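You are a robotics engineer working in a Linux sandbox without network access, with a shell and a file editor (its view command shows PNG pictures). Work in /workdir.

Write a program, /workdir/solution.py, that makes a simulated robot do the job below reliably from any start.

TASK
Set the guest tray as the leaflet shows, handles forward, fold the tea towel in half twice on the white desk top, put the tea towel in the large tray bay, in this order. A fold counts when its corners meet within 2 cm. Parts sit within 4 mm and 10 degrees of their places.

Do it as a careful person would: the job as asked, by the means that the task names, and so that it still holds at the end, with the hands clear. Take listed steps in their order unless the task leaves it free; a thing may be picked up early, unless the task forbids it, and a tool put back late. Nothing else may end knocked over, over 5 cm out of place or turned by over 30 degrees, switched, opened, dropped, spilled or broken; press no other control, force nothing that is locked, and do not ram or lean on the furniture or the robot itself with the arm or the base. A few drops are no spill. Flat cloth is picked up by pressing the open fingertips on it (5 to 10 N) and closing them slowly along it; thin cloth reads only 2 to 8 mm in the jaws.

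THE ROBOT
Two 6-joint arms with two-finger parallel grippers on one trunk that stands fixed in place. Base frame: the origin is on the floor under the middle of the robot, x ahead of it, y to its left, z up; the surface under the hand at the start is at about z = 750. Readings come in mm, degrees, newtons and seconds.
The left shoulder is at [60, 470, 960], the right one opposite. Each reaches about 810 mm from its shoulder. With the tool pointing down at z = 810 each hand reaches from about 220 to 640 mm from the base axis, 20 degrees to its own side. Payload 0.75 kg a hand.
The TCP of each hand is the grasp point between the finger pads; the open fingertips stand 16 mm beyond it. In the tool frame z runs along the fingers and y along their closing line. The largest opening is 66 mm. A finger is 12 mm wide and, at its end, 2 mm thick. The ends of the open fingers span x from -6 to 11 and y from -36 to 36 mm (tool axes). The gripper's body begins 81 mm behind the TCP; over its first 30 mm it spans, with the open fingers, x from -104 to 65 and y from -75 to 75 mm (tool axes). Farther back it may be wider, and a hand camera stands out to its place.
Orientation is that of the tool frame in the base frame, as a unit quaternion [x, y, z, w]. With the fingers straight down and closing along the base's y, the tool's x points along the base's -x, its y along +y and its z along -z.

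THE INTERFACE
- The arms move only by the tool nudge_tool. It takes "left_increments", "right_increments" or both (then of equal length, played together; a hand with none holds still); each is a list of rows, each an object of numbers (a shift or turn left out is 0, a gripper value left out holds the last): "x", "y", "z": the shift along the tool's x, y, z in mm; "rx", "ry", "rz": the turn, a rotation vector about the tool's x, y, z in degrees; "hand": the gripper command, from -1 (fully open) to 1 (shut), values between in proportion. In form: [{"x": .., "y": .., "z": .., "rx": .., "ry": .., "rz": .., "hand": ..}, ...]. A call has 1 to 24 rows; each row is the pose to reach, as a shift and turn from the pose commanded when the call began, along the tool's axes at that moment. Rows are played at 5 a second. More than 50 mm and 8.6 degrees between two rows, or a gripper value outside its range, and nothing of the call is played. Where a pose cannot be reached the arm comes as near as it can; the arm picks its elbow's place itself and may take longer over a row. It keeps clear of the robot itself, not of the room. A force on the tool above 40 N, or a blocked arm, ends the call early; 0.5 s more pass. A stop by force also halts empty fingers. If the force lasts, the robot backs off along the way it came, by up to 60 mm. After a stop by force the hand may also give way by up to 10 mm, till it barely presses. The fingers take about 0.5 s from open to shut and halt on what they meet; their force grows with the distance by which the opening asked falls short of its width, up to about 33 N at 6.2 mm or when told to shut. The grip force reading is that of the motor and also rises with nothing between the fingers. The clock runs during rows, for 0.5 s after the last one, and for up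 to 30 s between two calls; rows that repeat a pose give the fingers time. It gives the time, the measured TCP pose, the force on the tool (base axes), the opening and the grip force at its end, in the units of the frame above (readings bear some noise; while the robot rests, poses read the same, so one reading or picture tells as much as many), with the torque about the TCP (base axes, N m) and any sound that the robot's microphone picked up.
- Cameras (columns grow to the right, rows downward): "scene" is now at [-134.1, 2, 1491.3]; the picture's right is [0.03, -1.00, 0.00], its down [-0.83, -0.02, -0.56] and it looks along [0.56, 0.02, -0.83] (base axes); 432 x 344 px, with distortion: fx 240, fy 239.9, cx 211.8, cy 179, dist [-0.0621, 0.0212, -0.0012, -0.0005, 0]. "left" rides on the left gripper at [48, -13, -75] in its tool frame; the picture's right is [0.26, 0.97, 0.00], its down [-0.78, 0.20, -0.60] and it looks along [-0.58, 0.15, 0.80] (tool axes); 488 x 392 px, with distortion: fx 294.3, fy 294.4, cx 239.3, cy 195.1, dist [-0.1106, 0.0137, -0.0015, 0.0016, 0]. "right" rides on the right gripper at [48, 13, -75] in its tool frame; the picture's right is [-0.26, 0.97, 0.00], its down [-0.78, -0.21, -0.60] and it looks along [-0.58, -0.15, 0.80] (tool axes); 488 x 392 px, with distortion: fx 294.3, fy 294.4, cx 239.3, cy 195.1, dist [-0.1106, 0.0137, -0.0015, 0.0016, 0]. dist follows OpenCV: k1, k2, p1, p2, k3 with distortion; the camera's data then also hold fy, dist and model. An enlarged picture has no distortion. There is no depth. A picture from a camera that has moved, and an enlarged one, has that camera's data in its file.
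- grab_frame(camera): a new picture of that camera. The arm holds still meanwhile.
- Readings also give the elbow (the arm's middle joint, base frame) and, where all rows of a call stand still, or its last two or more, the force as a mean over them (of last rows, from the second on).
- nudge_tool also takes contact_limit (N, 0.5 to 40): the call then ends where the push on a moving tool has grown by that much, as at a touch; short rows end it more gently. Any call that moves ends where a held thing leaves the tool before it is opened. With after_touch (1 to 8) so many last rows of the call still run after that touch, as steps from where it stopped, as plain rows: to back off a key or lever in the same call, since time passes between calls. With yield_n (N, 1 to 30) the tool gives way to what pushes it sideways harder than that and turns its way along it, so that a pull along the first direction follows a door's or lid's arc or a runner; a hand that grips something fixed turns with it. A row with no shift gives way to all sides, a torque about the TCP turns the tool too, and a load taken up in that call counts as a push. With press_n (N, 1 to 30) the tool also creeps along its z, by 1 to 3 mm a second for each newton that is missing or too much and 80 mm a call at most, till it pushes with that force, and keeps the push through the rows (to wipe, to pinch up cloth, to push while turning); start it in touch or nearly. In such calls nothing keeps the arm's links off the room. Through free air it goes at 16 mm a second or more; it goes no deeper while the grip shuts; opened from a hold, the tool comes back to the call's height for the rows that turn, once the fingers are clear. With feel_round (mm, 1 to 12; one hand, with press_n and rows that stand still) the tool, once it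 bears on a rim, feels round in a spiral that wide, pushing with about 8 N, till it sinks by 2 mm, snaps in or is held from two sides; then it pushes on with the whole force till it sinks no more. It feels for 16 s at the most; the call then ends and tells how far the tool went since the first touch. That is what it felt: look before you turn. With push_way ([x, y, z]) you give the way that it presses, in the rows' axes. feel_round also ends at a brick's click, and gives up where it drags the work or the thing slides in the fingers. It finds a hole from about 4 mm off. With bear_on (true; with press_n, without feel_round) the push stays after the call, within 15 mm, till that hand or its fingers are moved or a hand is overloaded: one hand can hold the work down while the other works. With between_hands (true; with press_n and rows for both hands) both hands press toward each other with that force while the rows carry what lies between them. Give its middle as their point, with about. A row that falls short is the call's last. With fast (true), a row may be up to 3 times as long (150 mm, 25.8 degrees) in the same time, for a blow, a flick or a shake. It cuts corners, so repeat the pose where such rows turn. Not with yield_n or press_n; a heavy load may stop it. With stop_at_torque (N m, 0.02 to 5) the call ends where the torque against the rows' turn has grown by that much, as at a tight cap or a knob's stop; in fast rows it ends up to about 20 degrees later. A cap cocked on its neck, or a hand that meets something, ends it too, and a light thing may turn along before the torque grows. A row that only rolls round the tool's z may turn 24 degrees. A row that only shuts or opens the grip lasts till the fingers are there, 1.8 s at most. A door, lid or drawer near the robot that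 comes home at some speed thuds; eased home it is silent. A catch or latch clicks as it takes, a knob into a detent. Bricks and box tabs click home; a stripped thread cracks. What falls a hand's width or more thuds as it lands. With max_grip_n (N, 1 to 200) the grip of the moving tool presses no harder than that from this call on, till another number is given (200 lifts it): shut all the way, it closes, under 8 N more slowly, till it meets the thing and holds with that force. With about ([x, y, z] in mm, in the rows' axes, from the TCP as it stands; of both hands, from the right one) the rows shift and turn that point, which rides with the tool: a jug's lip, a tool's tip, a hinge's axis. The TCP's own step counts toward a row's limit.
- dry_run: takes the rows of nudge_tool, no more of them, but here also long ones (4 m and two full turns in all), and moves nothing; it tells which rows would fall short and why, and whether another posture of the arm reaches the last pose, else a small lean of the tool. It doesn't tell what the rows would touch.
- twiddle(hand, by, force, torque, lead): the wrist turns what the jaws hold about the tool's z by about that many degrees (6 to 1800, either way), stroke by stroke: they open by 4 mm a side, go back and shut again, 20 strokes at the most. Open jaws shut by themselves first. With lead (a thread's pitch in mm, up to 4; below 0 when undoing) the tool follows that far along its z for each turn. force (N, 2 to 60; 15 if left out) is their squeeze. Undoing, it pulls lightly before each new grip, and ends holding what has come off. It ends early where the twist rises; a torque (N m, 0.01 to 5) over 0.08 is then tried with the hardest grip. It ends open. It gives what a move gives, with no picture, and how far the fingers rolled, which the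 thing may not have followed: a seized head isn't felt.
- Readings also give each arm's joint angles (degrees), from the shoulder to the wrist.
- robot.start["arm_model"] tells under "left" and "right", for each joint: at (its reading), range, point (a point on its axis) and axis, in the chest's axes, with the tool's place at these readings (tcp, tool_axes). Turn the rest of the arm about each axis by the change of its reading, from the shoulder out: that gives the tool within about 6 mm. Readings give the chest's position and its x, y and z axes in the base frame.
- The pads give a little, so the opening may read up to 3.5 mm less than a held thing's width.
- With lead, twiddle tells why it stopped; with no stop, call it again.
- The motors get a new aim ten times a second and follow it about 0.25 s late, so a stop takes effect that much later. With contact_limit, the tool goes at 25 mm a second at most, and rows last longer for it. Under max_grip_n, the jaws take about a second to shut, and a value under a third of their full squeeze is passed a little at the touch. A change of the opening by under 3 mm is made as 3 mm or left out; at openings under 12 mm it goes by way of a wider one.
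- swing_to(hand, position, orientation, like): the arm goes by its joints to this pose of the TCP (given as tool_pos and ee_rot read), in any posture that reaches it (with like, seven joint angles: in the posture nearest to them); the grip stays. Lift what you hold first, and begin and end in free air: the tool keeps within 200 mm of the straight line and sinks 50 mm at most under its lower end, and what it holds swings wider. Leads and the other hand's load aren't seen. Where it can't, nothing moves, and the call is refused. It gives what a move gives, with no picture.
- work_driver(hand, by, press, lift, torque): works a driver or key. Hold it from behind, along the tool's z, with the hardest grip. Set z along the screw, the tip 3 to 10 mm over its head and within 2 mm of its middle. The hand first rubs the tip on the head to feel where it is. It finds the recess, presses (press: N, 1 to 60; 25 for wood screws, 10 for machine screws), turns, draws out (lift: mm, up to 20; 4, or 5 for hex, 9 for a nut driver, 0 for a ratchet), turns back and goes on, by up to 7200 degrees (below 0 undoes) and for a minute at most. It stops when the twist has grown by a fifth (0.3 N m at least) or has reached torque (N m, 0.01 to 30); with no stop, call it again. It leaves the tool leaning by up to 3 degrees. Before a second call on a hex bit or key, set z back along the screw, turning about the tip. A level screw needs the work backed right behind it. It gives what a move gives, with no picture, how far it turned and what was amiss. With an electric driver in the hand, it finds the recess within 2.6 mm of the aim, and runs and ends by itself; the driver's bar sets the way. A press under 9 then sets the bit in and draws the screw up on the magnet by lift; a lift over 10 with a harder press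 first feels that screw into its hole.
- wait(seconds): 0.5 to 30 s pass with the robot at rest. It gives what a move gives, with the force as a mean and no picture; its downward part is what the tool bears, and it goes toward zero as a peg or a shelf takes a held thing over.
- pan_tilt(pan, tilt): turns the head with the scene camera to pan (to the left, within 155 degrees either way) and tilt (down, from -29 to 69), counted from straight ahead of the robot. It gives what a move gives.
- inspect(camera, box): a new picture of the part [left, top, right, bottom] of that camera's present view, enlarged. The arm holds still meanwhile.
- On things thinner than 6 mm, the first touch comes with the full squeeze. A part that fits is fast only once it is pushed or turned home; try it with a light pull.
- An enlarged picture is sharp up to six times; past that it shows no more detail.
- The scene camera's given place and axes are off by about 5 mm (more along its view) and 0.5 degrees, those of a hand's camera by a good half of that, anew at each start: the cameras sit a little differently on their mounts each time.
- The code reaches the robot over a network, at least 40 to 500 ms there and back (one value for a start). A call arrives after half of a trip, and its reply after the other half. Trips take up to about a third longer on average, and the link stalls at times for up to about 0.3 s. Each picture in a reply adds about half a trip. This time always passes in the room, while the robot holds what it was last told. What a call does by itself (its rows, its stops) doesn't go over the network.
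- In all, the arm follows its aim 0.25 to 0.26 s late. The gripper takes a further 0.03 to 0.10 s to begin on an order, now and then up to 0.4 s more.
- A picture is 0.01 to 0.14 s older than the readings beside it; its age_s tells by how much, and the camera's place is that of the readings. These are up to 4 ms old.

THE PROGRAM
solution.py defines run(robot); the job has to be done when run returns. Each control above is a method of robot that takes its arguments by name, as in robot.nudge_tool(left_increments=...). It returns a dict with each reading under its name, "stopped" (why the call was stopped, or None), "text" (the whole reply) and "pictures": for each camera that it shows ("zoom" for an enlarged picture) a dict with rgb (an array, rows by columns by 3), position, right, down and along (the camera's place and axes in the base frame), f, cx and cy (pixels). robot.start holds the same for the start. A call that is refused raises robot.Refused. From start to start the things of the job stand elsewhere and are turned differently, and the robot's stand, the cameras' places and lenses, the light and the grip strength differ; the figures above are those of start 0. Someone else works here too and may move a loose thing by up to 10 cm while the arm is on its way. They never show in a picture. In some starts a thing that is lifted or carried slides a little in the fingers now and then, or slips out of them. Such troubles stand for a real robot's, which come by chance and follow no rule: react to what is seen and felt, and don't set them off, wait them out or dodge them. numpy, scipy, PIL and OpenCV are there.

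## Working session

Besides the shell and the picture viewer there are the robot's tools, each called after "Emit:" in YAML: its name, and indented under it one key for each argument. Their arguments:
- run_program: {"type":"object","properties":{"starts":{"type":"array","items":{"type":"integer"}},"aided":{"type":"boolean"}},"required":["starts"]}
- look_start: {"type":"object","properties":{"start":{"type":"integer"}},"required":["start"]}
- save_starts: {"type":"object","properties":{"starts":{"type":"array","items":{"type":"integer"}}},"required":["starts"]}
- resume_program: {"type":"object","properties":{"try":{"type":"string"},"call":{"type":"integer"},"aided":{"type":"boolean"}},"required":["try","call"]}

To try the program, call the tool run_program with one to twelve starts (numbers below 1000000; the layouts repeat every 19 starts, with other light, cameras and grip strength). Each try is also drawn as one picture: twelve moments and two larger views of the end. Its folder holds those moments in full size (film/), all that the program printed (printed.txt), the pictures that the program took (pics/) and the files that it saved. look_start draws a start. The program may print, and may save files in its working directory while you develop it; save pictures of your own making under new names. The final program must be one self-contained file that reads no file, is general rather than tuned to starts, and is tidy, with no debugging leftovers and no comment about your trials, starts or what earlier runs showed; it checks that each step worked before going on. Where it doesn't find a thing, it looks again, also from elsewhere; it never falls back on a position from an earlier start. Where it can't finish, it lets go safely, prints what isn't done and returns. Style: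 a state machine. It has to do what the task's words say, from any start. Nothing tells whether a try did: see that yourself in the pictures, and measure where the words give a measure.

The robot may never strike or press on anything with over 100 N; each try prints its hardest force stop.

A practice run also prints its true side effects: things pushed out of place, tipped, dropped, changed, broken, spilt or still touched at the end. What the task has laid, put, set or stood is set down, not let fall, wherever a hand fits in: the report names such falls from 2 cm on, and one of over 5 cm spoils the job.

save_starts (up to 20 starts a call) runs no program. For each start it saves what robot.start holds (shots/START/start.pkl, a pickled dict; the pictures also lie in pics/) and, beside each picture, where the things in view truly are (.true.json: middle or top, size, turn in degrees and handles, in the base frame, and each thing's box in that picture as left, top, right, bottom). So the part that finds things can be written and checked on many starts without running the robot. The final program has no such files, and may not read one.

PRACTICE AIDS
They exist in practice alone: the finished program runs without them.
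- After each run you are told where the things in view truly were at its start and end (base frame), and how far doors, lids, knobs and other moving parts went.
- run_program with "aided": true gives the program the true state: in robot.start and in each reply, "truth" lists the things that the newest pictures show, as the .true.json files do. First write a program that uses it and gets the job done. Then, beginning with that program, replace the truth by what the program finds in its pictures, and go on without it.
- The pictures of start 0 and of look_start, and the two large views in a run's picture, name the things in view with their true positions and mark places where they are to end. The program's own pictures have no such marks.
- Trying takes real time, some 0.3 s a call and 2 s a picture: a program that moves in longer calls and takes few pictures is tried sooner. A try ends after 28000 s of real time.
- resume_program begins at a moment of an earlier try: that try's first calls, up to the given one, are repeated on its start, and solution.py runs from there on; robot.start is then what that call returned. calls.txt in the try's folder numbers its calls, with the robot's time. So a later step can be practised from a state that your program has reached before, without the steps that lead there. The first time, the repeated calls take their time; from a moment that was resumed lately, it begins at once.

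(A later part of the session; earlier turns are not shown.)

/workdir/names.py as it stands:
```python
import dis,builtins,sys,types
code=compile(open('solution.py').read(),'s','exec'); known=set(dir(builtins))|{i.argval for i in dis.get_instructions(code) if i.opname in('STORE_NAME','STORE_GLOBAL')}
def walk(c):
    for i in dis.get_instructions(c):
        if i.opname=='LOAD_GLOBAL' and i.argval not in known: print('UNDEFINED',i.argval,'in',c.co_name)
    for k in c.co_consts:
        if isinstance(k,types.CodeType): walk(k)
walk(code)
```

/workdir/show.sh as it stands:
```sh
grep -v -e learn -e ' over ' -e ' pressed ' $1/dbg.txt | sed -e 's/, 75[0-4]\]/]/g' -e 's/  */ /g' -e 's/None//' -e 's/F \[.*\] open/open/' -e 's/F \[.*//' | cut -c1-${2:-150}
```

Emit:
run_program:
  starts: [20,39,58,77,96,115,134,153]
  aided: true

```text
start 20: the program ran to its end; ended at 185 s after 101 calls; force stops 0; side effects: none; picture: runs/013_start20/film.png
truly, at the start (base frame, mm): guest tray middle [415.0, 36.0, 760.0], turned -87.0 degrees; red cup holder middle [460.0, -414.0, 770.0], turned 89.0 degrees; small white cup middle [322.0, -282.0, 786.0], turned -82.0 degrees; yellow cup holder middle [599.0, -399.0, 770.0], turned -87.0 degrees; small white cup middle [362.0, -413.0, 780.0], turned -138.0 degrees; green cup holder middle [540.0, -195.0, 776.0], turned -180.0 degrees; small white cup middle [484.0, -293.0, 786.0], turned 28.0 degrees; blue cup holder middle [376.0, -195.0, 776.0], turned -180.0 degrees; small white cup middle [460.0, -173.0, 786.0], turned 16.0 degrees; tea towel middle [515.0, 358.0, 751.0], its own corners [[315.0, 513.0, 752.0], [301.0, 219.0, 751.0], [718.0, 202.0, 754.0], [727.0, 500.0, 752.0]], 99% lying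 open; white desk top top [507.0, 35.0, 750.0], turned -90.0 degrees; large tray bay top [361.0, 33.0, 755.0], turned -87.0 degrees; cup board middle [414.0, -250.0, 753.0], turned -90.0 degrees; tray leaflet middle [702.0, -59.0, 883.0], turned -88.0 degrees
truly, at the end (base frame, mm): guest tray middle [415.0, 36.0, 760.0], turned -87.0 degrees; red cup holder middle [460.0, -414.0, 770.0], turned 89.0 degrees; small white cup middle [322.0, -282.0, 786.0], turned -82.0 degrees; yellow cup holder middle [599.0, -399.0, 770.0], turned -87.0 degrees; small white cup middle [362.0, -413.0, 780.0], turned -138.0 degrees; green cup holder middle [540.0, -195.0, 776.0], turned -180.0 degrees; small white cup middle [484.0, -293.0, 786.0], turned 28.0 degrees; blue cup holder middle [376.0, -195.0, 776.0], turned -180.0 degrees; small white cup middle [460.0, -173.0, 786.0], turned 16.0 degrees; tea towel middle [561.0, 433.0, 756.0], its own corners [[608.0, 484.0, 757.0], [625.0, 481.0, 774.0], [653.0, 490.0, 763.0], [660.0, 501.0, 752.0]], 23% lying open; white desk top top [507.0, 35.0, 750.0], turned -90.0 degrees; large tray bay top [361.0, 33.0, 755.0], turned -87.0 degrees; cup board middle [414.0, -250.0, 753.0], turned -90.0 degrees; tray leaflet middle [702.0, -59.0, 883.0], turned -88.0 degrees
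real 450 cpu 5

start 39: the program ran to its end; ended at 210 s after 104 calls; force stops 0; side effects: none; picture: runs/013_start39/film.png
truly, at the start (base frame, mm): guest tray middle [415.0, 36.0, 760.0], turned -87.0 degrees; red cup holder middle [460.0, -414.0, 770.0], turned 89.0 degrees; small white cup middle [322.0, -282.0, 786.0], turned -82.0 degrees; yellow cup holder middle [599.0, -400.0, 770.0], turned -87.0 degrees; small white cup middle [362.0, -413.0, 780.0], turned -138.0 degrees; green cup holder middle [540.0, -195.0, 776.0], turned 180.0 degrees; small white cup middle [484.0, -293.0, 786.0], turned 28.0 degrees; blue cup holder middle [376.0, -195.0, 776.0], turned 180.0 degrees; small white cup middle [460.0, -173.0, 786.0], turned 16.0 degrees; tea towel middle [515.0, 358.0, 751.0], its own corners [[315.0, 513.0, 752.0], [301.0, 219.0, 751.0], [718.0, 202.0, 754.0], [727.0, 500.0, 752.0]], 99% lying open; white desk top top [507.0, 34.0, 750.0], turned -90.0 degrees; large tray bay top [361.0, 33.0, 755.0], turned -87.0 degrees; cup board middle [414.0, -250.0, 753.0], turned -90.0 degrees; tray leaflet middle [702.0, -59.0, 883.0], turned -88.0 degrees
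truly, at the end (base frame, mm): guest tray middle [415.0, 36.0, 760.0], turned -87.0 degrees; red cup holder middle [460.0, -414.0, 770.0], turned 89.0 degrees; small white cup middle [322.0, -282.0, 786.0], turned -82.0 degrees; yellow cup holder middle [599.0, -400.0, 770.0], turned -87.0 degrees; small white cup middle [362.0, -413.0, 780.0], turned -138.0 degrees; green cup holder middle [540.0, -195.0, 776.0], turned 180.0 degrees; small white cup middle [484.0, -293.0, 786.0], turned 28.0 degrees; blue cup holder middle [376.0, -195.0, 776.0], turned 180.0 degrees; small white cup middle [460.0, -173.0, 786.0], turned 16.0 degrees; tea towel middle [556.0, 433.0, 756.0], its own corners [[615.0, 486.0, 782.0], [649.0, 489.0, 779.0], [651.0, 493.0, 755.0], [650.0, 499.0, 751.0]], 23% lying open; white desk top top [507.0, 34.0, 750.0], turned -90.0 degrees; large tray bay top [361.0, 33.0, 755.0], turned -87.0 degrees; cup board middle [414.0, -250.0, 753.0], turned -90.0 degrees; tray leaflet middle [702.0, -59.0, 883.0], turned -88.0 degrees
real 472 cpu 5

start 58: the program ran to its end; ended at 177 s after 102 calls; force stops 0; side effects: none; picture: runs/013_start58/film.png
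truly, at the start (base frame, mm): guest tray middle [415.0, 36.0, 760.0], turned -87.0 degrees; red cup holder middle [460.0, -414.0, 770.0], turned 89.0 degrees; small white cup middle [322.0, -282.0, 786.0], turned -82.0 degrees; yellow cup holder middle [599.0, -399.0, 770.0], turned -87.0 degrees; small white cup middle [362.0, -413.0, 780.0], turned -138.0 degrees; green cup holder middle [540.0, -195.0, 776.0], turned -180.0 degrees; small white cup middle [484.0, -293.0, 786.0], turned 28.0 degrees; blue cup holder middle [376.0, -195.0, 776.0], turned -180.0 degrees; small white cup middle [460.0, -173.0, 786.0], turned 16.0 degrees; tea towel middle [515.0, 358.0, 751.0], its own corners [[315.0, 513.0, 752.0], [301.0, 219.0, 751.0], [718.0, 202.0, 754.0], [727.0, 500.0, 752.0]], 99% lying open; white desk top top [507.0, 35.0, 750.0], turned -90.0 degrees; large tray bay top [361.0, 33.0, 755.0], turned -87.0 degrees; cup board middle [414.0, -250.0, 753.0], turned -90.0 degrees
truly, at the end (base frame, mm): guest tray middle [415.0, 36.0, 760.0], turned -87.0 degrees; red cup holder middle [460.0, -414.0, 770.0], turned 89.0 degrees; small white cup middle [322.0, -282.0, 786.0], turned -82.0 degrees; yellow cup holder middle [599.0, -399.0, 770.0], turned -87.0 degrees; small white cup middle [362.0, -413.0, 780.0], turned -138.0 degrees; green cup holder middle [540.0, -195.0, 776.0], turned -180.0 degrees; small white cup middle [484.0, -293.0, 786.0], turned 28.0 degrees; blue cup holder middle [376.0, -195.0, 776.0], turned -180.0 degrees; small white cup middle [460.0, -173.0, 786.0], turned 16.0 degrees; tea towel middle [537.0, 427.0, 756.0], its own corners [[580.0, 494.0, 758.0], [592.0, 483.0, 768.0], [627.0, 487.0, 767.0], [635.0, 493.0,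 751.0]], 23% lying open; white desk top top [507.0, 35.0, 750.0], turned -90.0 degrees; large tray bay top [361.0, 33.0, 755.0], turned -87.0 degrees; cup board middle [414.0, -250.0, 753.0], turned -90.0 degrees
real 431 cpu 5

start 77: the program ran to its end; ended at 201 s after 103 calls; force stops 0; side effects: none; picture: runs/013_start77/film.png
truly, at the start (base frame, mm): guest tray middle [415.0, 36.0, 760.0], turned -87.0 degrees; red cup holder middle [460.0, -414.0, 770.0], turned 89.0 degrees; small white cup middle [322.0, -282.0, 786.0], turned -82.0 degrees; yellow cup holder middle [599.0, -400.0, 770.0], turned -87.0 degrees; small white cup middle [362.0, -413.0, 780.0], turned -138.0 degrees; green cup holder middle [540.0, -195.0, 776.0], turned 180.0 degrees; small white cup middle [484.0, -293.0, 786.0], turned 28.0 degrees; blue cup holder middle [376.0, -195.0, 776.0], turned 180.0 degrees; small white cup middle [460.0, -173.0, 786.0], turned 16.0 degrees; tea towel middle [515.0, 358.0, 751.0], its own corners [[315.0, 513.0, 752.0], [301.0, 219.0, 751.0], [718.0, 202.0, 754.0], [727.0, 500.0, 752.0]], 99% lying open; white desk top top [507.0, 34.0, 750.0], turned -90.0 degrees; large tray bay top [361.0, 33.0, 755.0], turned -87.0 degrees; cup board middle [414.0, -250.0, 753.0], turned -90.0 degrees; tray leaflet middle [702.0, -59.0, 883.0], turned -88.0 degrees
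truly, at the end (base frame, mm): guest tray middle [415.0, 36.0, 760.0], turned -87.0 degrees; red cup holder middle [460.0, -414.0, 770.0], turned 89.0 degrees; small white cup middle [322.0, -282.0, 786.0], turned -82.0 degrees; yellow cup holder middle [599.0, -400.0, 770.0], turned -87.0 degrees; small white cup middle [362.0, -413.0, 780.0], turned -138.0 degrees; green cup holder middle [540.0, -195.0, 776.0], turned 180.0 degrees; small white cup middle [484.0, -293.0, 786.0], turned 28.0 degrees; blue cup holder middle [376.0, -195.0, 776.0], turned 180.0 degrees; small white cup middle [460.0, -173.0, 786.0], turned 16.0 degrees; tea towel middle [559.0, 433.0, 756.0], its own corners [[605.0, 484.0, 766.0], [659.0, 493.0, 776.0], [655.0, 494.0, 753.0], [656.0, 498.0, 751.0]], 23% lying open; white desk top top [507.0, 34.0, 750.0], turned -90.0 degrees; large tray bay top [361.0, 33.0, 755.0], turned -87.0 degrees; cup board middle [414.0, -250.0, 753.0], turned -90.0 degrees; tray leaflet middle [702.0, -59.0, 883.0], turned -88.0 degrees
real 433 cpu 5

start 96: the program ran to its end; ended at 166 s after 102 calls; force stops 0; side effects: none; picture: runs/013_start96/film.png
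truly, at the start (base frame, mm): guest tray middle [415.0, 36.0, 760.0], turned -87.0 degrees; red cup holder middle [460.0, -414.0, 770.0], turned 89.0 degrees; small white cup middle [322.0, -282.0, 786.0], turned -82.0 degrees; yellow cup holder middle [599.0, -400.0, 770.0], turned -87.0 degrees; small white cup middle [362.0, -413.0, 780.0], turned -138.0 degrees; green cup holder middle [540.0, -195.0, 776.0], turned 180.0 degrees; small white cup middle [484.0, -293.0, 786.0], turned 28.0 degrees; blue cup holder middle [376.0, -195.0, 776.0], turned 180.0 degrees; small white cup middle [460.0, -173.0, 786.0], turned 16.0 degrees; tea towel middle [515.0, 358.0, 751.0], its own corners [[315.0, 513.0, 752.0], [301.0, 219.0, 751.0], [718.0, 202.0, 754.0], [727.0, 500.0, 752.0]], 99% lying open; white desk top top [507.0, 34.0, 750.0], turned -90.0 degrees; large tray bay top [361.0, 33.0, 755.0], turned -87.0 degrees; cup board middle [414.0, -250.0, 753.0], turned -90.0 degrees
truly, at the end (base frame, mm): guest tray middle [415.0, 36.0, 760.0], turned -87.0 degrees; red cup holder middle [460.0, -414.0, 770.0], turned 89.0 degrees; small white cup middle [322.0, -282.0, 786.0], turned -82.0 degrees; yellow cup holder middle [599.0, -400.0, 770.0], turned -87.0 degrees; small white cup middle [362.0, -413.0, 780.0], turned -138.0 degrees; green cup holder middle [540.0, -195.0, 776.0], turned 180.0 degrees; small white cup middle [484.0, -293.0, 786.0], turned 28.0 degrees; blue cup holder middle [376.0, -195.0, 776.0], turned 180.0 degrees; small white cup middle [460.0, -173.0, 786.0], turned 16.0 degrees; tea towel middle [506.0, 403.0, 759.0], its own corners [[499.0, 416.0, 764.0], [515.0, 399.0, 774.0], [494.0, 306.0, 753.0], [639.0, 508.0, 752.0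]], 31% lying open; white desk top top [507.0, 34.0, 750.0], turned -90.0 degrees; large tray bay top [361.0, 33.0, 755.0], turned -87.0 degrees; cup board middle [414.0, -250.0, 753.0], turned -90.0 degrees
real 374 cpu 5

start 115: the program ran to its end; ended at 182 s after 105 calls; force stops 0; side effects: none; picture: runs/013_start115/film.png
truly, at the start (base frame, mm): guest tray middle [415.0, 36.0, 760.0], turned -87.0 degrees; red cup holder middle [460.0, -414.0, 770.0], turned 89.0 degrees; small white cup middle [322.0, -282.0, 786.0], turned -82.0 degrees; yellow cup holder middle [599.0, -400.0, 770.0], turned -87.0 degrees; small white cup middle [362.0, -413.0, 780.0], turned -138.0 degrees; green cup holder middle [540.0, -195.0, 776.0], turned 180.0 degrees; small white cup middle [484.0, -293.0, 786.0], turned 28.0 degrees; blue cup holder middle [376.0, -195.0, 776.0], turned 180.0 degrees; small white cup middle [460.0, -173.0, 786.0], turned 16.0 degrees; tea towel middle [515.0, 358.0, 751.0], its own corners [[315.0, 513.0, 752.0], [301.0, 219.0, 751.0], [718.0, 202.0, 754.0], [727.0, 500.0, 752.0]], 99% lying open; white desk top top [507.0, 34.0, 750.0], turned -90.0 degrees; large tray bay top [361.0, 33.0, 755.0], turned -87.0 degrees; cup board middle [414.0, -250.0, 753.0], turned -90.0 degrees; tray leaflet middle [702.0, -59.0, 883.0], turned -88.0 degrees
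truly, at the end (base frame, mm): guest tray middle [415.0, 36.0, 760.0], turned -87.0 degrees; red cup holder middle [460.0, -414.0, 770.0], turned 89.0 degrees; small white cup middle [322.0, -282.0, 786.0], turned -82.0 degrees; yellow cup holder middle [599.0, -400.0, 770.0], turned -87.0 degrees; small white cup middle [362.0, -413.0, 780.0], turned -138.0 degrees; green cup holder middle [540.0, -195.0, 776.0], turned 180.0 degrees; small white cup middle [484.0, -293.0, 786.0], turned 28.0 degrees; blue cup holder middle [376.0, -195.0, 776.0], turned 180.0 degrees; small white cup middle [460.0, -173.0, 786.0], turned 16.0 degrees; tea towel middle [531.0, 428.0, 757.0], its own corners [[574.0, 492.0, 758.0], [574.0, 489.0, 767.0], [619.0, 492.0, 752.0], [618.0, 495.0, 751.0]], 22% lying open; white desk top top [507.0, 34.0, 750.0], turned -90.0 degrees; large tray bay top [361.0, 33.0, 755.0], turned -87.0 degrees; cup board middle [414.0, -250.0, 753.0], turned -90.0 degrees; tray leaflet middle [702.0, -59.0, 883.0], turned -88.0 degrees
real 445 cpu 5

start 134: the program ran to its end; ended at 190 s after 102 calls; force stops 0; side effects: none; picture: runs/013_start134/film.png
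truly, at the start (base frame, mm): guest tray middle [415.0, 36.0, 760.0], turned -87.0 degrees; red cup holder middle [460.0, -414.0, 770.0], turned 89.0 degrees; small white cup middle [322.0, -282.0, 786.0], turned -82.0 degrees; yellow cup holder middle [599.0, -399.0, 770.0], turned -87.0 degrees; small white cup middle [362.0, -413.0, 780.0], turned -138.0 degrees; green cup holder middle [540.0, -195.0, 776.0], turned -180.0 degrees; small white cup middle [484.0, -293.0, 786.0], turned 28.0 degrees; blue cup holder middle [376.0, -195.0, 776.0], turned -180.0 degrees; small white cup middle [460.0, -173.0, 786.0], turned 16.0 degrees; tea towel middle [515.0, 358.0, 751.0], its own corners [[315.0, 513.0, 752.0], [301.0, 219.0, 751.0], [718.0, 202.0, 754.0], [727.0, 500.0, 752.0]], 99% lying open; white desk top top [507.0, 35.0, 750.0], turned -90.0 degrees; large tray bay top [361.0, 33.0, 755.0], turned -87.0 degrees; cup board middle [414.0, -250.0, 753.0], turned -90.0 degrees; tray leaflet middle [702.0, -59.0, 883.0], turned -88.0 degrees
truly, at the end (base frame, mm): guest tray middle [415.0, 36.0, 760.0], turned -87.0 degrees; red cup holder middle [460.0, -414.0, 770.0], turned 89.0 degrees; small white cup middle [322.0, -282.0, 786.0], turned -82.0 degrees; yellow cup holder middle [599.0, -399.0, 770.0], turned -87.0 degrees; small white cup middle [362.0, -413.0, 780.0], turned -138.0 degrees; green cup holder middle [540.0, -195.0, 776.0], turned -180.0 degrees; small white cup middle [484.0, -293.0, 786.0], turned 28.0 degrees; blue cup holder middle [376.0, -195.0, 776.0], turned -180.0 degrees; small white cup middle [460.0, -173.0, 786.0], turned 16.0 degrees; tea towel middle [545.0, 451.0, 755.0], its own corners [[596.0, 516.0, 758.0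], [613.0, 514.0, 771.0], [649.0, 509.0, 760.0], [647.0, 503.0, 751.0]], 25% lying open; white desk top top [507.0, 35.0, 750.0], turned -90.0 degrees; large tray bay top [361.0, 33.0, 755.0], turned -87.0 degrees; cup board middle [414.0, -250.0, 753.0], turned -90.0 degrees; tray leaflet middle [702.0, -59.0, 883.0], turned -88.0 degrees
real 425 cpu 5

start 153: the program crashed; ended at 92 s after 48 calls; force stops 0; side effects: towel is still touched; picture: runs/013_start153/film.png
truly, at the start (base frame, mm): guest tray middle [415.0, 36.0, 760.0], turned -87.0 degrees; red cup holder middle [460.0, -414.0, 770.0], turned 89.0 degrees; small white cup middle [322.0, -282.0, 786.0], turned -82.0 degrees; yellow cup holder middle [599.0, -399.0, 770.0], turned -87.0 degrees; small white cup middle [362.0, -413.0, 780.0], turned -138.0 degrees; green cup holder middle [540.0, -195.0, 776.0], turned -180.0 degrees; small white cup middle [484.0, -293.0, 786.0], turned 28.0 degrees; blue cup holder middle [376.0, -195.0, 776.0], turned -180.0 degrees; small white cup middle [460.0, -173.0, 786.0], turned 16.0 degrees; tea towel middle [515.0, 358.0, 751.0], its own corners [[315.0, 513.0, 752.0], [301.0, 219.0, 751.0], [718.0, 202.0, 754.0], [727.0, 500.0, 752.0]], 99% lying open; white desk top top [507.0, 35.0, 750.0], turned -90.0 degrees; large tray bay top [361.0, 33.0, 755.0], turned -87.0 degrees; cup board middle [414.0, -250.0, 753.0], turned -90.0 degrees; tray leaflet middle [702.0, -59.0, 883.0], turned -88.0 degrees
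truly, at the end (base frame, mm): guest tray middle [415.0, 36.0, 760.0], turned -87.0 degrees; red cup holder middle [460.0, -414.0, 770.0], turned 89.0 degrees; small white cup middle [322.0, -282.0, 786.0], turned -82.0 degrees; yellow cup holder middle [599.0, -399.0, 770.0], turned -87.0 degrees; small white cup middle [362.0, -413.0, 780.0], turned -138.0 degrees; green cup holder middle [540.0, -195.0, 776.0], turned -180.0 degrees; small white cup middle [484.0, -293.0, 786.0], turned 28.0 degrees; blue cup holder middle [376.0, -195.0, 776.0], turned -180.0 degrees; small white cup middle [460.0, -173.0, 786.0], turned 16.0 degrees; tea towel middle [510.0, 414.0, 756.0], its own corners [[314.0, 510.0, 752.0], [446.0, 307.0, 751.0], [538.0, 301.0, 754.0], [730.0, 482.0, 752.0]], 56% lying open; white desk top top [507.0, 35.0, 750.0], turned -90.0 degrees; large tray bay top [361.0, 33.0, 755.0], turned -87.0 degrees; cup board middle [414.0, -250.0, 753.0], turned -90.0 degrees; tray leaflet middle [702.0, -59.0, 883.0], turned -88.0 degrees
real 190 cpu 4
Traceback (most recent call last):
  File "solution.py", line 835, in run
    try: main(Rec(robot))
         ~~~~^^^^^^^^^^^^
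  File "solution.py", line 918, in main
    dbg('VARIANT',H,FH,rel,w,H2,side); c=fold1(C,c,H,FH,rel)
                                         ~~~~~^^^^^^^^^^^^^^
  File "solution.py", line 913, in fold1
    lead(C,held,part(path,0,.5),(held[1]+yaw)/2); snap(C); lead(C,held,part(path,.5,1),yaw); snap(C); let_go(C,held,out,rel); c=away(C,'FLAP')
                                                           ~~~~^^^^^^^^^^^^^^^^^^^^^^^^^^^^
  File "solution.py", line 873, in lead
    r=L.follow(at,speed); held[:3]=path(1),yaw1,lean1; dbg('    led',path(1),r,'open',L.opening,'F',L.force)
  File "solution.py", line 223, in follow
    return self.play(self.paced(joints_at, speed), **options)
           ~~~~~~~~~^^^^^^^^^^^^^^^^^^^^^^^^^^^^^^^^^^^^^^^^^
  File "solution.py", line 192, in play
    stopped = self.send(rows, **options)
  File "solution.py", line 175, in send
    reply = self.robot.nudge_tool(**{self.side + "_increments": rows}, **options)
  File "solution.py", line 819, in f
    r = getattr(s.r, n)(**k); LOG.append((n, k, r))
Refused: row 1 steps farther than a row can; nothing moved
```

```bash
cd /workdir && for s in 20 39 58 77 96 115 134 153; do sh show.sh runs/013_start$s | grep -e VARIANT -e MID -e FLAP -e SECOND -e closed | sed -e 's/tips.*open//' -e 's/towel//'; done
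```

```text
VARIANT 100 80 0 30 150 72
 closed 26 lean 0  1.8 57.1
  MID 37 [[313, 507], [416, 321], [565, 301], [729, 490]] 0.54 775.0 near [ 103. -186.] far [-164. -189.]
 closed 43 lean 0  1.8 92.7
  FLAP 56 [[330, 512], [428, 324], [738, 481, 766], [742, 499]] 0.51 775.0 near [ 98. -188.] far [ -4. -18.]
 closed 62 lean 0  2.2 128.4
  FLAP 75 [[329, 520], [342, 508, 759], [734, 481, 766], [741, 499]] 0.49 775.0 near [ 13. -12.] far [ -7. -18.]
 closed 81 lean 0  2.9 157.8
  SECOND 101 [[608, 484, 757], [625, 481, 774], [653, 490, 763], [660, 501]] 0.23 788.0 near [17. -3.] far [ -7. -11.]
VARIANT 100 100 1 44 150 72
 closed 26 lean 0  2.3 64.1
  MID 37 [[314, 509], [413, 323], [562, 299], [730, 490]] 0.54 775.0 near [ 99. -186.] far [-168. -191.]
 closed 44 lean 0  2.0 99.6
  FLAP 58 [[327, 514], [421, 325], [740, 485, 764], [739, 500]] 0.51 774.0 near [ 94. -189.] far [ 1. -15.]
 closed 64 lean 0  2.3 137.5
  FLAP 78 [[327, 520], [337, 511, 764], [737, 486, 764], [739, 499]] 0.49 774.0 near [10. -9.] far [ -2. -13.]
 closed 84 lean 0  3.2 175.9
  SECOND 104 [[615, 486, 782], [649, 489, 779], [651, 493, 755], [650, 499]] 0.23 787.0 near [34. 3.] far [ 1. -6.]
VARIANT 100 120 0 60 150 72
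 closed 26 lean 0  2.0 54.7
  MID 37 [[314, 510], [411, 320], [559, 308], [729, 490]] 0.54 776.0 near [ 97. -190.] far [-170. -182.]
 closed 44 lean 0  1.2 84.5
  FLAP 57 [[328, 513], [422, 323], [727, 475, 772], [740, 495]] 0.51 775.0 near [ 94. -190.] far [-13. -20.]
 closed 63 lean 0  2.0 119.3
  FLAP 76 [[330, 523], [340, 504, 759], [725, 480, 771], [740, 494]] 0.5 773.0 near [ 10. -19.] far [-15. -14.]
 closed 82 lean 0  7.8 150.7
  SECOND 102 [[580, 494, 758], [592, 483, 768], [627, 487, 767], [635, 493]] 0.23 781.0 near [ 12. -11.] far [-8. -6.]
VARIANT 120 80 1 30 200 72
 closed 26 lean 0  2.0 56.3
  MID 37 [[314, 507], [435, 307], [559, 301, 755], [730, 487]] 0.56 776.0 near [ 121. -200.] far [-171. -186.]
 closed 43 lean 0  2.0 94.3
  FLAP 57 [[327, 511], [442, 309], [744, 488, 759], [740, 499]] 0.52 774.0 near [ 115. -202.] far [ 4. -11.]
 closed 63 lean 0  1.6 132.4
  FLAP 77 [[326, 516], [335, 507, 763], [741, 488, 758], [739, 498]] 0.5 774.0 near [ 9. -9.] far [ 2. -10.]
 closed 83 lean 0  2.7 166.9
  SECOND 103 [[605, 484, 766], [659, 493, 776], [655, 494], [656, 498]] 0.23 778.0 near [54. 9.] far [-1. -4.]
VARIANT 120 100 0 44 200 72
 closed 27 lean 0  2.0 51.0
  MID 38 [[314, 513], [428, 318], [560, 309], [729, 493]] 0.55 776.0 near [ 114. -195.] far [-169. -184.]
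 closed 44 lean 0  0.0 81.2
  FLAP 57 [[314, 513], [428, 318], [560, 305], [729, 491]] 0.55 776.0 near [ 114. -195.] far [-169. -186.]
 closed 63 lean 0  2.0 110.4
  FLAP 76 [[316, 526], [323, 507, 760], [560, 305], [729, 491]] 0.54 776.0 near [ 7. -19.] far [-169. -186.]
 closed 82 lean 0  3.0 139.8
  SECOND 102 [[499, 416, 764], [515, 399, 774], [494, 306], [639, 508]] 0.31 785.0 near [ 16. -17.] far [-145. -202.]
VARIANT 120 120 1 60 200 72
 closed 26 lean 0  2.2 58.1
  MID 37 [[315, 505], [432, 306], [558, 298], [731, 486]] 0.56 777.0 near [ 117. -199.] far [-173. -188.]
 closed 44 lean 0  1.4 88.4
  FLAP 58 [[329, 512], [438, 308], [748, 483, 757], [744, 489]] 0.52 773.0 near [ 109. -204.] far [ 4. -6.]
 closed 64 lean 0  1.8 121.8
  FLAP 78 [[329, 519], [337, 506, 763], [744, 484, 757], [741, 489]] 0.5 773.0 near [ 8. -13.] far [ 3. -5.]
 closed 85 lean 0  3.2 155.6
  SECOND 105 [[574, 492, 758], [574, 489, 767], [619, 492], [618, 495]] 0.22 785.0 near [ 0. -3.] far [ 1. -3.]
VARIANT 140 100 0 44 180 30
 closed 27 lean 0  2.0 56.7
  MID 38 [[310, 503], [450, 305], [559, 309], [726, 481]] 0.53 775.0 near [ 140. -198.] far [-167. -172.]
 closed 44 lean 0  1.6 90.3
  FLAP 57 [[319, 508], [450, 306], [737, 476, 761], [730, 479]] 0.52 767.0 near [ 131. -202.] far [ 7. -3.]
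 closed 63 lean 0  1.8 125.2
  FLAP 76 [[314, 512], [332, 507, 764], [728, 485, 762], [725, 481]] 0.51 767.0 near [18. -5.] far [3. 4.]
 closed 82 lean 0  4.4 157.8
  SECOND 102 [[596, 516, 758], [613, 514, 771], [649, 509, 760], [647, 503]] 0.25 777.0 near [17. -2.] far [2. 6.]
VARIANT 140 100 1 44 110 72
 closed 26 lean 0  2.9 54.5
  MID 37 [[314, 510], [446, 307], [541, 305], [730, 482]] 0.55 782.0 near [ 132. -203.] far [-189. -177.]
 closed 43 lean 0  0.1 88.6
```

```bash
cd /workdir && ls && ls src runs && cat mk.sh && cat src/a_base.py
```

```text
an1.py
an2.py
an3.py
an4.py
an5.py
an6.py
an7.py
an8.py
an9.py
cl.py
dev0.py
dev1.py
e1.py
e2.py
e3.py
e4.py
e5.py
e6.py
e7.py
e8.py
e9.py
kin.py
last.sh
mk.sh
mock.py
mont.py
names.py
off1.py
off2.py
off3.py
pics
runs
shots
show.sh
solution.py
src
start0
tile.py
v
vis0.py
vis1.py
runs:
002_start0
003_start0
004_start13
005_start13
006_start0
006_start13
006_start6
007_start0
007_start1
007_start2
007_start3
007_start4
007_start5
007_start6
007_start7
007_start8
007_start9
008_start1
008_start2
008_start7
009_start13
009_start17
009_start2
009_start3
009_start4
010_start108
010_start127
010_start32
010_start51
010_start70
010_start89
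011_start115
011_start134
011_start153
011_start172
011_start191
011_start20
011_start39
011_start58
011_start77
011_start96
012_start115
012_start134
012_start153
012_start172
012_start191
012_start20
012_start39
012_start58
012_start77
012_start96
013_start115
013_start134
013_start153
013_start20
013_start39
013_start58
013_start77
013_start96

src:
a_base.py
b_vision.py
c_cell.py
cd /workdir; cat src/[a-z]_*.py dev1.py "$@" > solution.py; python3 names.py; date
import cv2
import numpy as np

DESK = 750.0
UP = np.array([0.0, 0.0, 1.0])
SIDES = ("left", "right")


class Trouble(Exception):
    """A step did not work out as planned."""


# ---------------------------------------------------------------- geometry

def turn(vector):
    """Rotation matrix of a rotation vector in degrees."""
    return cv2.Rodrigues(np.radians(np.asarray(vector, float)))[0]


def turn_vector(rotation):
    """Rotation vector, in degrees, of a rotation matrix."""
    skew = np.array([rotation[2, 1] - rotation[1, 2], rotation[0, 2] - rotation[2, 0],
                     rotation[1, 0] - rotation[0, 1]]) / 2
    sine, cosine = np.linalg.norm(skew), (np.trace(rotation[:3, :3]) - 1) / 2
    if cosine < -0.9:
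        return np.degrees(cv2.Rodrigues(np.ascontiguousarray(rotation[:3, :3]))[0].ravel())
    return np.degrees(skew * np.arctan2(sine, cosine) / max(sine, 1e-12))


def pose(position=(0, 0, 0), rotation=np.eye(3)):
    matrix = np.eye(4)
    matrix[:3, :3], matrix[:3, 3] = rotation, position
    return matrix


def small_pose(six):
    return pose(six[:3], turn(six[3:6]))


def inverse(matrix):
    return pose(-matrix[:3, 3] @ matrix[:3, :3], matrix[:3, :3].T)


def apply(matrix, points):
    return np.asarray(points, float) @ matrix[:3, :3].T + matrix[:3, 3]


def raised(matrix, height):
    return pose(matrix[:3, 3] + height * UP, matrix[:3, :3])


def heading(degrees):
    """Level unit vector(s) of the given bearing(s)."""
    angle = np.radians(degrees)
    return np.stack([np.cos(angle), np.sin(angle), 0 * angle], -1)


def bearing(vector):
    return np.degrees(np.arctan2(vector[1], vector[0]))


def wrap(degrees):
    return (degrees + 180) % 360 - 180


def unit(vector):
    return vector / (np.linalg.norm(vector, axis=-1, keepdims=True) + 1e-12)


def tool_pose(point, yaw, lean, at=(0, 0, 0)):
    """Pose that has the tool's point `at` on `point`, the fingers leaning toward `yaw`."""
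    rotation = turn([0, 0, yaw]) @ turn([0, 180 - lean, 0])
    return pose(point - rotation @ np.asarray(at, float), rotation)


# -------------------------------------------------------------------- arms

SHOULDER = {"left": np.array([60.0, 470.0, 960.0]), "right": np.array([60.0, -470.0, 960.0])}
UPPER_ARM, FOREARM, HAND = np.array([59.55, 0.0, 300.0]), 300.0, 199.5
WRIST_TO_TOOL = turn([0, 90, 0])
JOINT_LOW = np.array([-120, -95, 16, -120, 14, -168])
JOINT_HIGH = np.array([120, 66, 170, 120, 120, 168])
LINK_WEIGHT = np.array([[0, 0, 0], [.8, .7, .9], [0, .7, .9], [0, 0, .9], [0, 0, .9], [0, 0, .9]]) * 9.81e-3


def chain(side, q):
    """Tool pose of the ideal arm and the torques that its weight puts on the joints."""
    frames = [turn([0, 0, q[0]])]
    for vector in ([0, q[1], 0], [0, q[2] - 90, 0], [q[3], 0, 0], [0, q[4], 0], [q[5], 0, 0]):
        frames.append(frames[-1] @ turn(vector))
    shoulder = SHOULDER[side]
    elbow = shoulder + frames[1] @ UPPER_ARM
    wrist = elbow + frames[2][:, 0] * FOREARM
    axes = np.array([frame[:, k] for frame, k in zip(frames, (2, 1, 1, 0, 1, 0))])
    pivots = np.array([shoulder, shoulder, elbow, wrist, wrist, wrist])
    masses = np.array([.3 * shoulder + .7 * elbow, (elbow + wrist) / 2, wrist + 100 * axes[5]])
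    lever = LINK_WEIGHT @ masses - LINK_WEIGHT.sum(1)[:, None] * pivots
    torque = lever[:, 0] * axes[:, 1] - lever[:, 1] * axes[:, 0]
    return pose(wrist + HAND * axes[5], frames[5] @ WRIST_TO_TOOL), torque


def joints_for(side, tool):
    """Joint angles of the ideal arm for a tool pose, or None beyond its reach."""
    wrist = tool[:3, 3] - HAND * tool[:3, 2] - SHOULDER[side]
    span, upper = np.linalg.norm(wrist), np.linalg.norm(UPPER_ARM)
    if not 30 < span < upper + FOREARM:
        return None
    at_shoulder = np.degrees(np.arccos((upper ** 2 + span ** 2 - FOREARM ** 2) / (2 * upper * span)))
    at_elbow = np.degrees(np.arccos((upper ** 2 + FOREARM ** 2 - span ** 2) / (2 * upper * FOREARM)))
    slant = np.degrees(np.arccos(wrist[2] / span)) - at_shoulder
    q1 = slant - np.degrees(np.arctan2(UPPER_ARM[0], UPPER_ARM[2]))
    pitch = slant + 90 - at_elbow
    m = (turn([0, 0, bearing(wrist)]) @ turn([0, pitch, 0])).T @ tool[:3, :3] @ WRIST_TO_TOOL.T
    wrist_angles = np.arctan2(m[1, 0], -m[2, 0]), np.arccos(np.clip(m[0, 0], -1, 1)), np.arctan2(m[0, 1], m[0, 2])
    return np.r_[bearing(wrist), q1, pitch - q1 + 90, np.degrees(wrist_angles)]


def true_pose(side, q, errors):
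    """Where the tool really is, given the arm's errors: joint zeros, flex, and seat of the base."""
    bent = q + errors[:6] + np.r_[0, errors[6:10], 0] * chain(side, q)[1]
    return base_error(side, errors) @ chain(side, bent)[0]


def base_error(side, errors):
    return pose(SHOULDER[side]) @ small_pose(errors[10:16]) @ pose(-SHOULDER[side])


def sag_and_slack(torque):
    """How far each soft joint sags under load, and how far friction holds it back."""
    sag = np.array([0, .1, 0, 0, .08, 0]) + np.array([0, .15, .125, 0, .5, 0]) * torque
    slack = np.array([.3, .12, 0, .12, .12, .35]) + np.array([0, .08, .13, 0, 0, 0]) * abs(torque)
    return sag, slack


class Arm:
    """Moves one arm to true poses, making up for its errors, sag and friction."""

    def __init__(self, robot, side, errors):
        self.robot, self.side, self.errors = robot, side, errors
        self.last_way = np.zeros(6)
        self.read(robot.start)

    def read(self, reply):
        x, y, z, w = unit(np.array(reply[self.side + "_ee_rot"], float))
        angle = np.degrees(2 * np.arctan2(np.linalg.norm([x, y, z]), w))
        self.q = joints_for(self.side, pose(reply[self.side + "_tool_pos"], turn(unit(np.array([x, y, z])) * angle)))
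        self.opening = reply[self.side + "_opening"]
        self.force = np.array(reply[self.side + "_wrist_force"])

    def tool(self, q=None):
        return true_pose(self.side, self.q if q is None else q, self.errors())

    def solve(self, tool, rough=False):
        """Joint readings at which the tool really has this pose, or None."""
        errors = self.errors()
        q = joints_for(self.side, inverse(base_error(self.side, errors)) @ tool)
        if q is None:
            return None
        q = q - errors[:6]
        if not rough:
            q = q - np.r_[0, errors[6:10], 0] * chain(self.side, q)[1]
        q[5] = wrap(q[5])
        return q

    def margin(self, tool):
        """Degrees that the tightest joint has to spare at this pose."""
        q = self.solve(tool, rough=True)
        return -90.0 if q is None else min((q - JOINT_LOW).min(), (JOINT_HIGH - q).min())

    def command(self, q):
        sag, slack = sag_and_slack(chain(self.side, q)[1])
        return chain(self.side, q - sag + slack * self.last_way)[0]

    def send(self, rows, **options):
        reply = self.robot.nudge_tool(**{self.side + "_increments": rows}, **options)
        self.read(reply)
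        if reply["stopped"]:
            self.last_way = np.zeros(6)
        return reply["stopped"]

    def play(self, path, **options):
        """Go through a list of joint readings; returns why it stopped short, if it did."""
        calls = -(-len(path) // 24)
        for part in np.array_split(np.array(path), calls):
            last = self.q
            origin, rows = inverse(self.command(last)), []
            for q in part:
                self.last_way = np.where(abs(q - last) > 0.02, np.sign(q - last), self.last_way)
                step, last = origin @ self.command(q), q
                values = np.r_[step[:3, 3], turn_vector(step)]
                rows.append(dict(zip(("x", "y", "z", "rx", "ry", "rz"), values.tolist())))
            stopped = self.send(rows, **options)
            if stopped:
                return stopped
        return None

    def paced(self, joints_at, speed):
        """Cut a path (a function on 0..1) into rows that start and end gently."""
        marks = np.linspace(0, 1, 61)
        tools = [chain(self.side, joints_at(mark))[0] for mark in marks]
        steps = [inverse(a) @ b for a, b in zip(tools, tools[1:])]
        effort = np.cumsum([0] + [max(np.linalg.norm(step[:3, 3]) / speed,
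                                      np.linalg.norm(turn_vector(step)) / 6.0, 1e-6) for step in steps])
        shares = np.cumsum(np.r_[.5, np.ones(int(effort[-1])), .5]) if effort[-1] > .5 else np.ones(1)
        return [joints_at(mark) for mark in np.interp(shares / shares[-1] * effort[-1], effort, marks)]

    def swing(self, route, speed=27.0):
        """Go by way of these joint readings, all joints turning evenly between them."""
        route = np.array(route)
        marks = np.cumsum(np.r_[0, abs(np.diff(route, axis=0)).max(1) + 1e-6])
        stopped = self.play(self.paced(
            lambda t: np.array([np.interp(t * marks[-1], marks, angles) for angles in route.T]), speed))
        if stopped:
            raise Trouble(f"the {self.side} arm was stopped: {stopped}")

    def follow(self, tool_at, speed=20.0, **options):
        """Lead the tool along a path of true poses (a function on 0..1)."""
        def joints_at(t):
            q = self.solve(tool_at(t))
            if q is None:
                raise Trouble(f"the path is beyond the reach of the {self.side} arm")
            return q
        return self.play(self.paced(joints_at, speed), **options)

    def line(self, goal, speed=20.0, **options):
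        start = self.tool()
        swivel = turn_vector(start[:3, :3].T @ goal[:3, :3])
        return self.follow(lambda t: pose(start[:3, 3] + t * (goal - start)[:3, 3], start[:3, :3] @ turn(t * swivel)),
                           speed, **options)

    def settle(self, point, at=(0, 0, 0), within=0.8, tries=3):
        """Bring the tool's point `at` onto `point` with the three big joints; returns what is left."""
        for _ in range(tries):
            here = apply(self.tool(), at)
            if np.linalg.norm((point - here) * [1, 1, .5]) < within:
                break
            slopes = np.array([apply(self.tool(self.q + .1 * step), at) - here for step in np.eye(6)[:3]]) / .1
            change = np.linalg.solve(slopes.T, point - here)
            change[abs(change) * np.linalg.norm(slopes, axis=1) < within / 2] = 0
            self.play([self.q + np.r_[change, 0, 0, 0]] * 2)
        return point - apply(self.tool(), at)

    def jaws(self, *openings, **options):
        """Set the jaws to these openings (mm), a row each, with the arm standing still."""
        return self.send([{"hand": float(np.clip(1 - opening / 33, -1, 1))} for opening in openings], **options)
```

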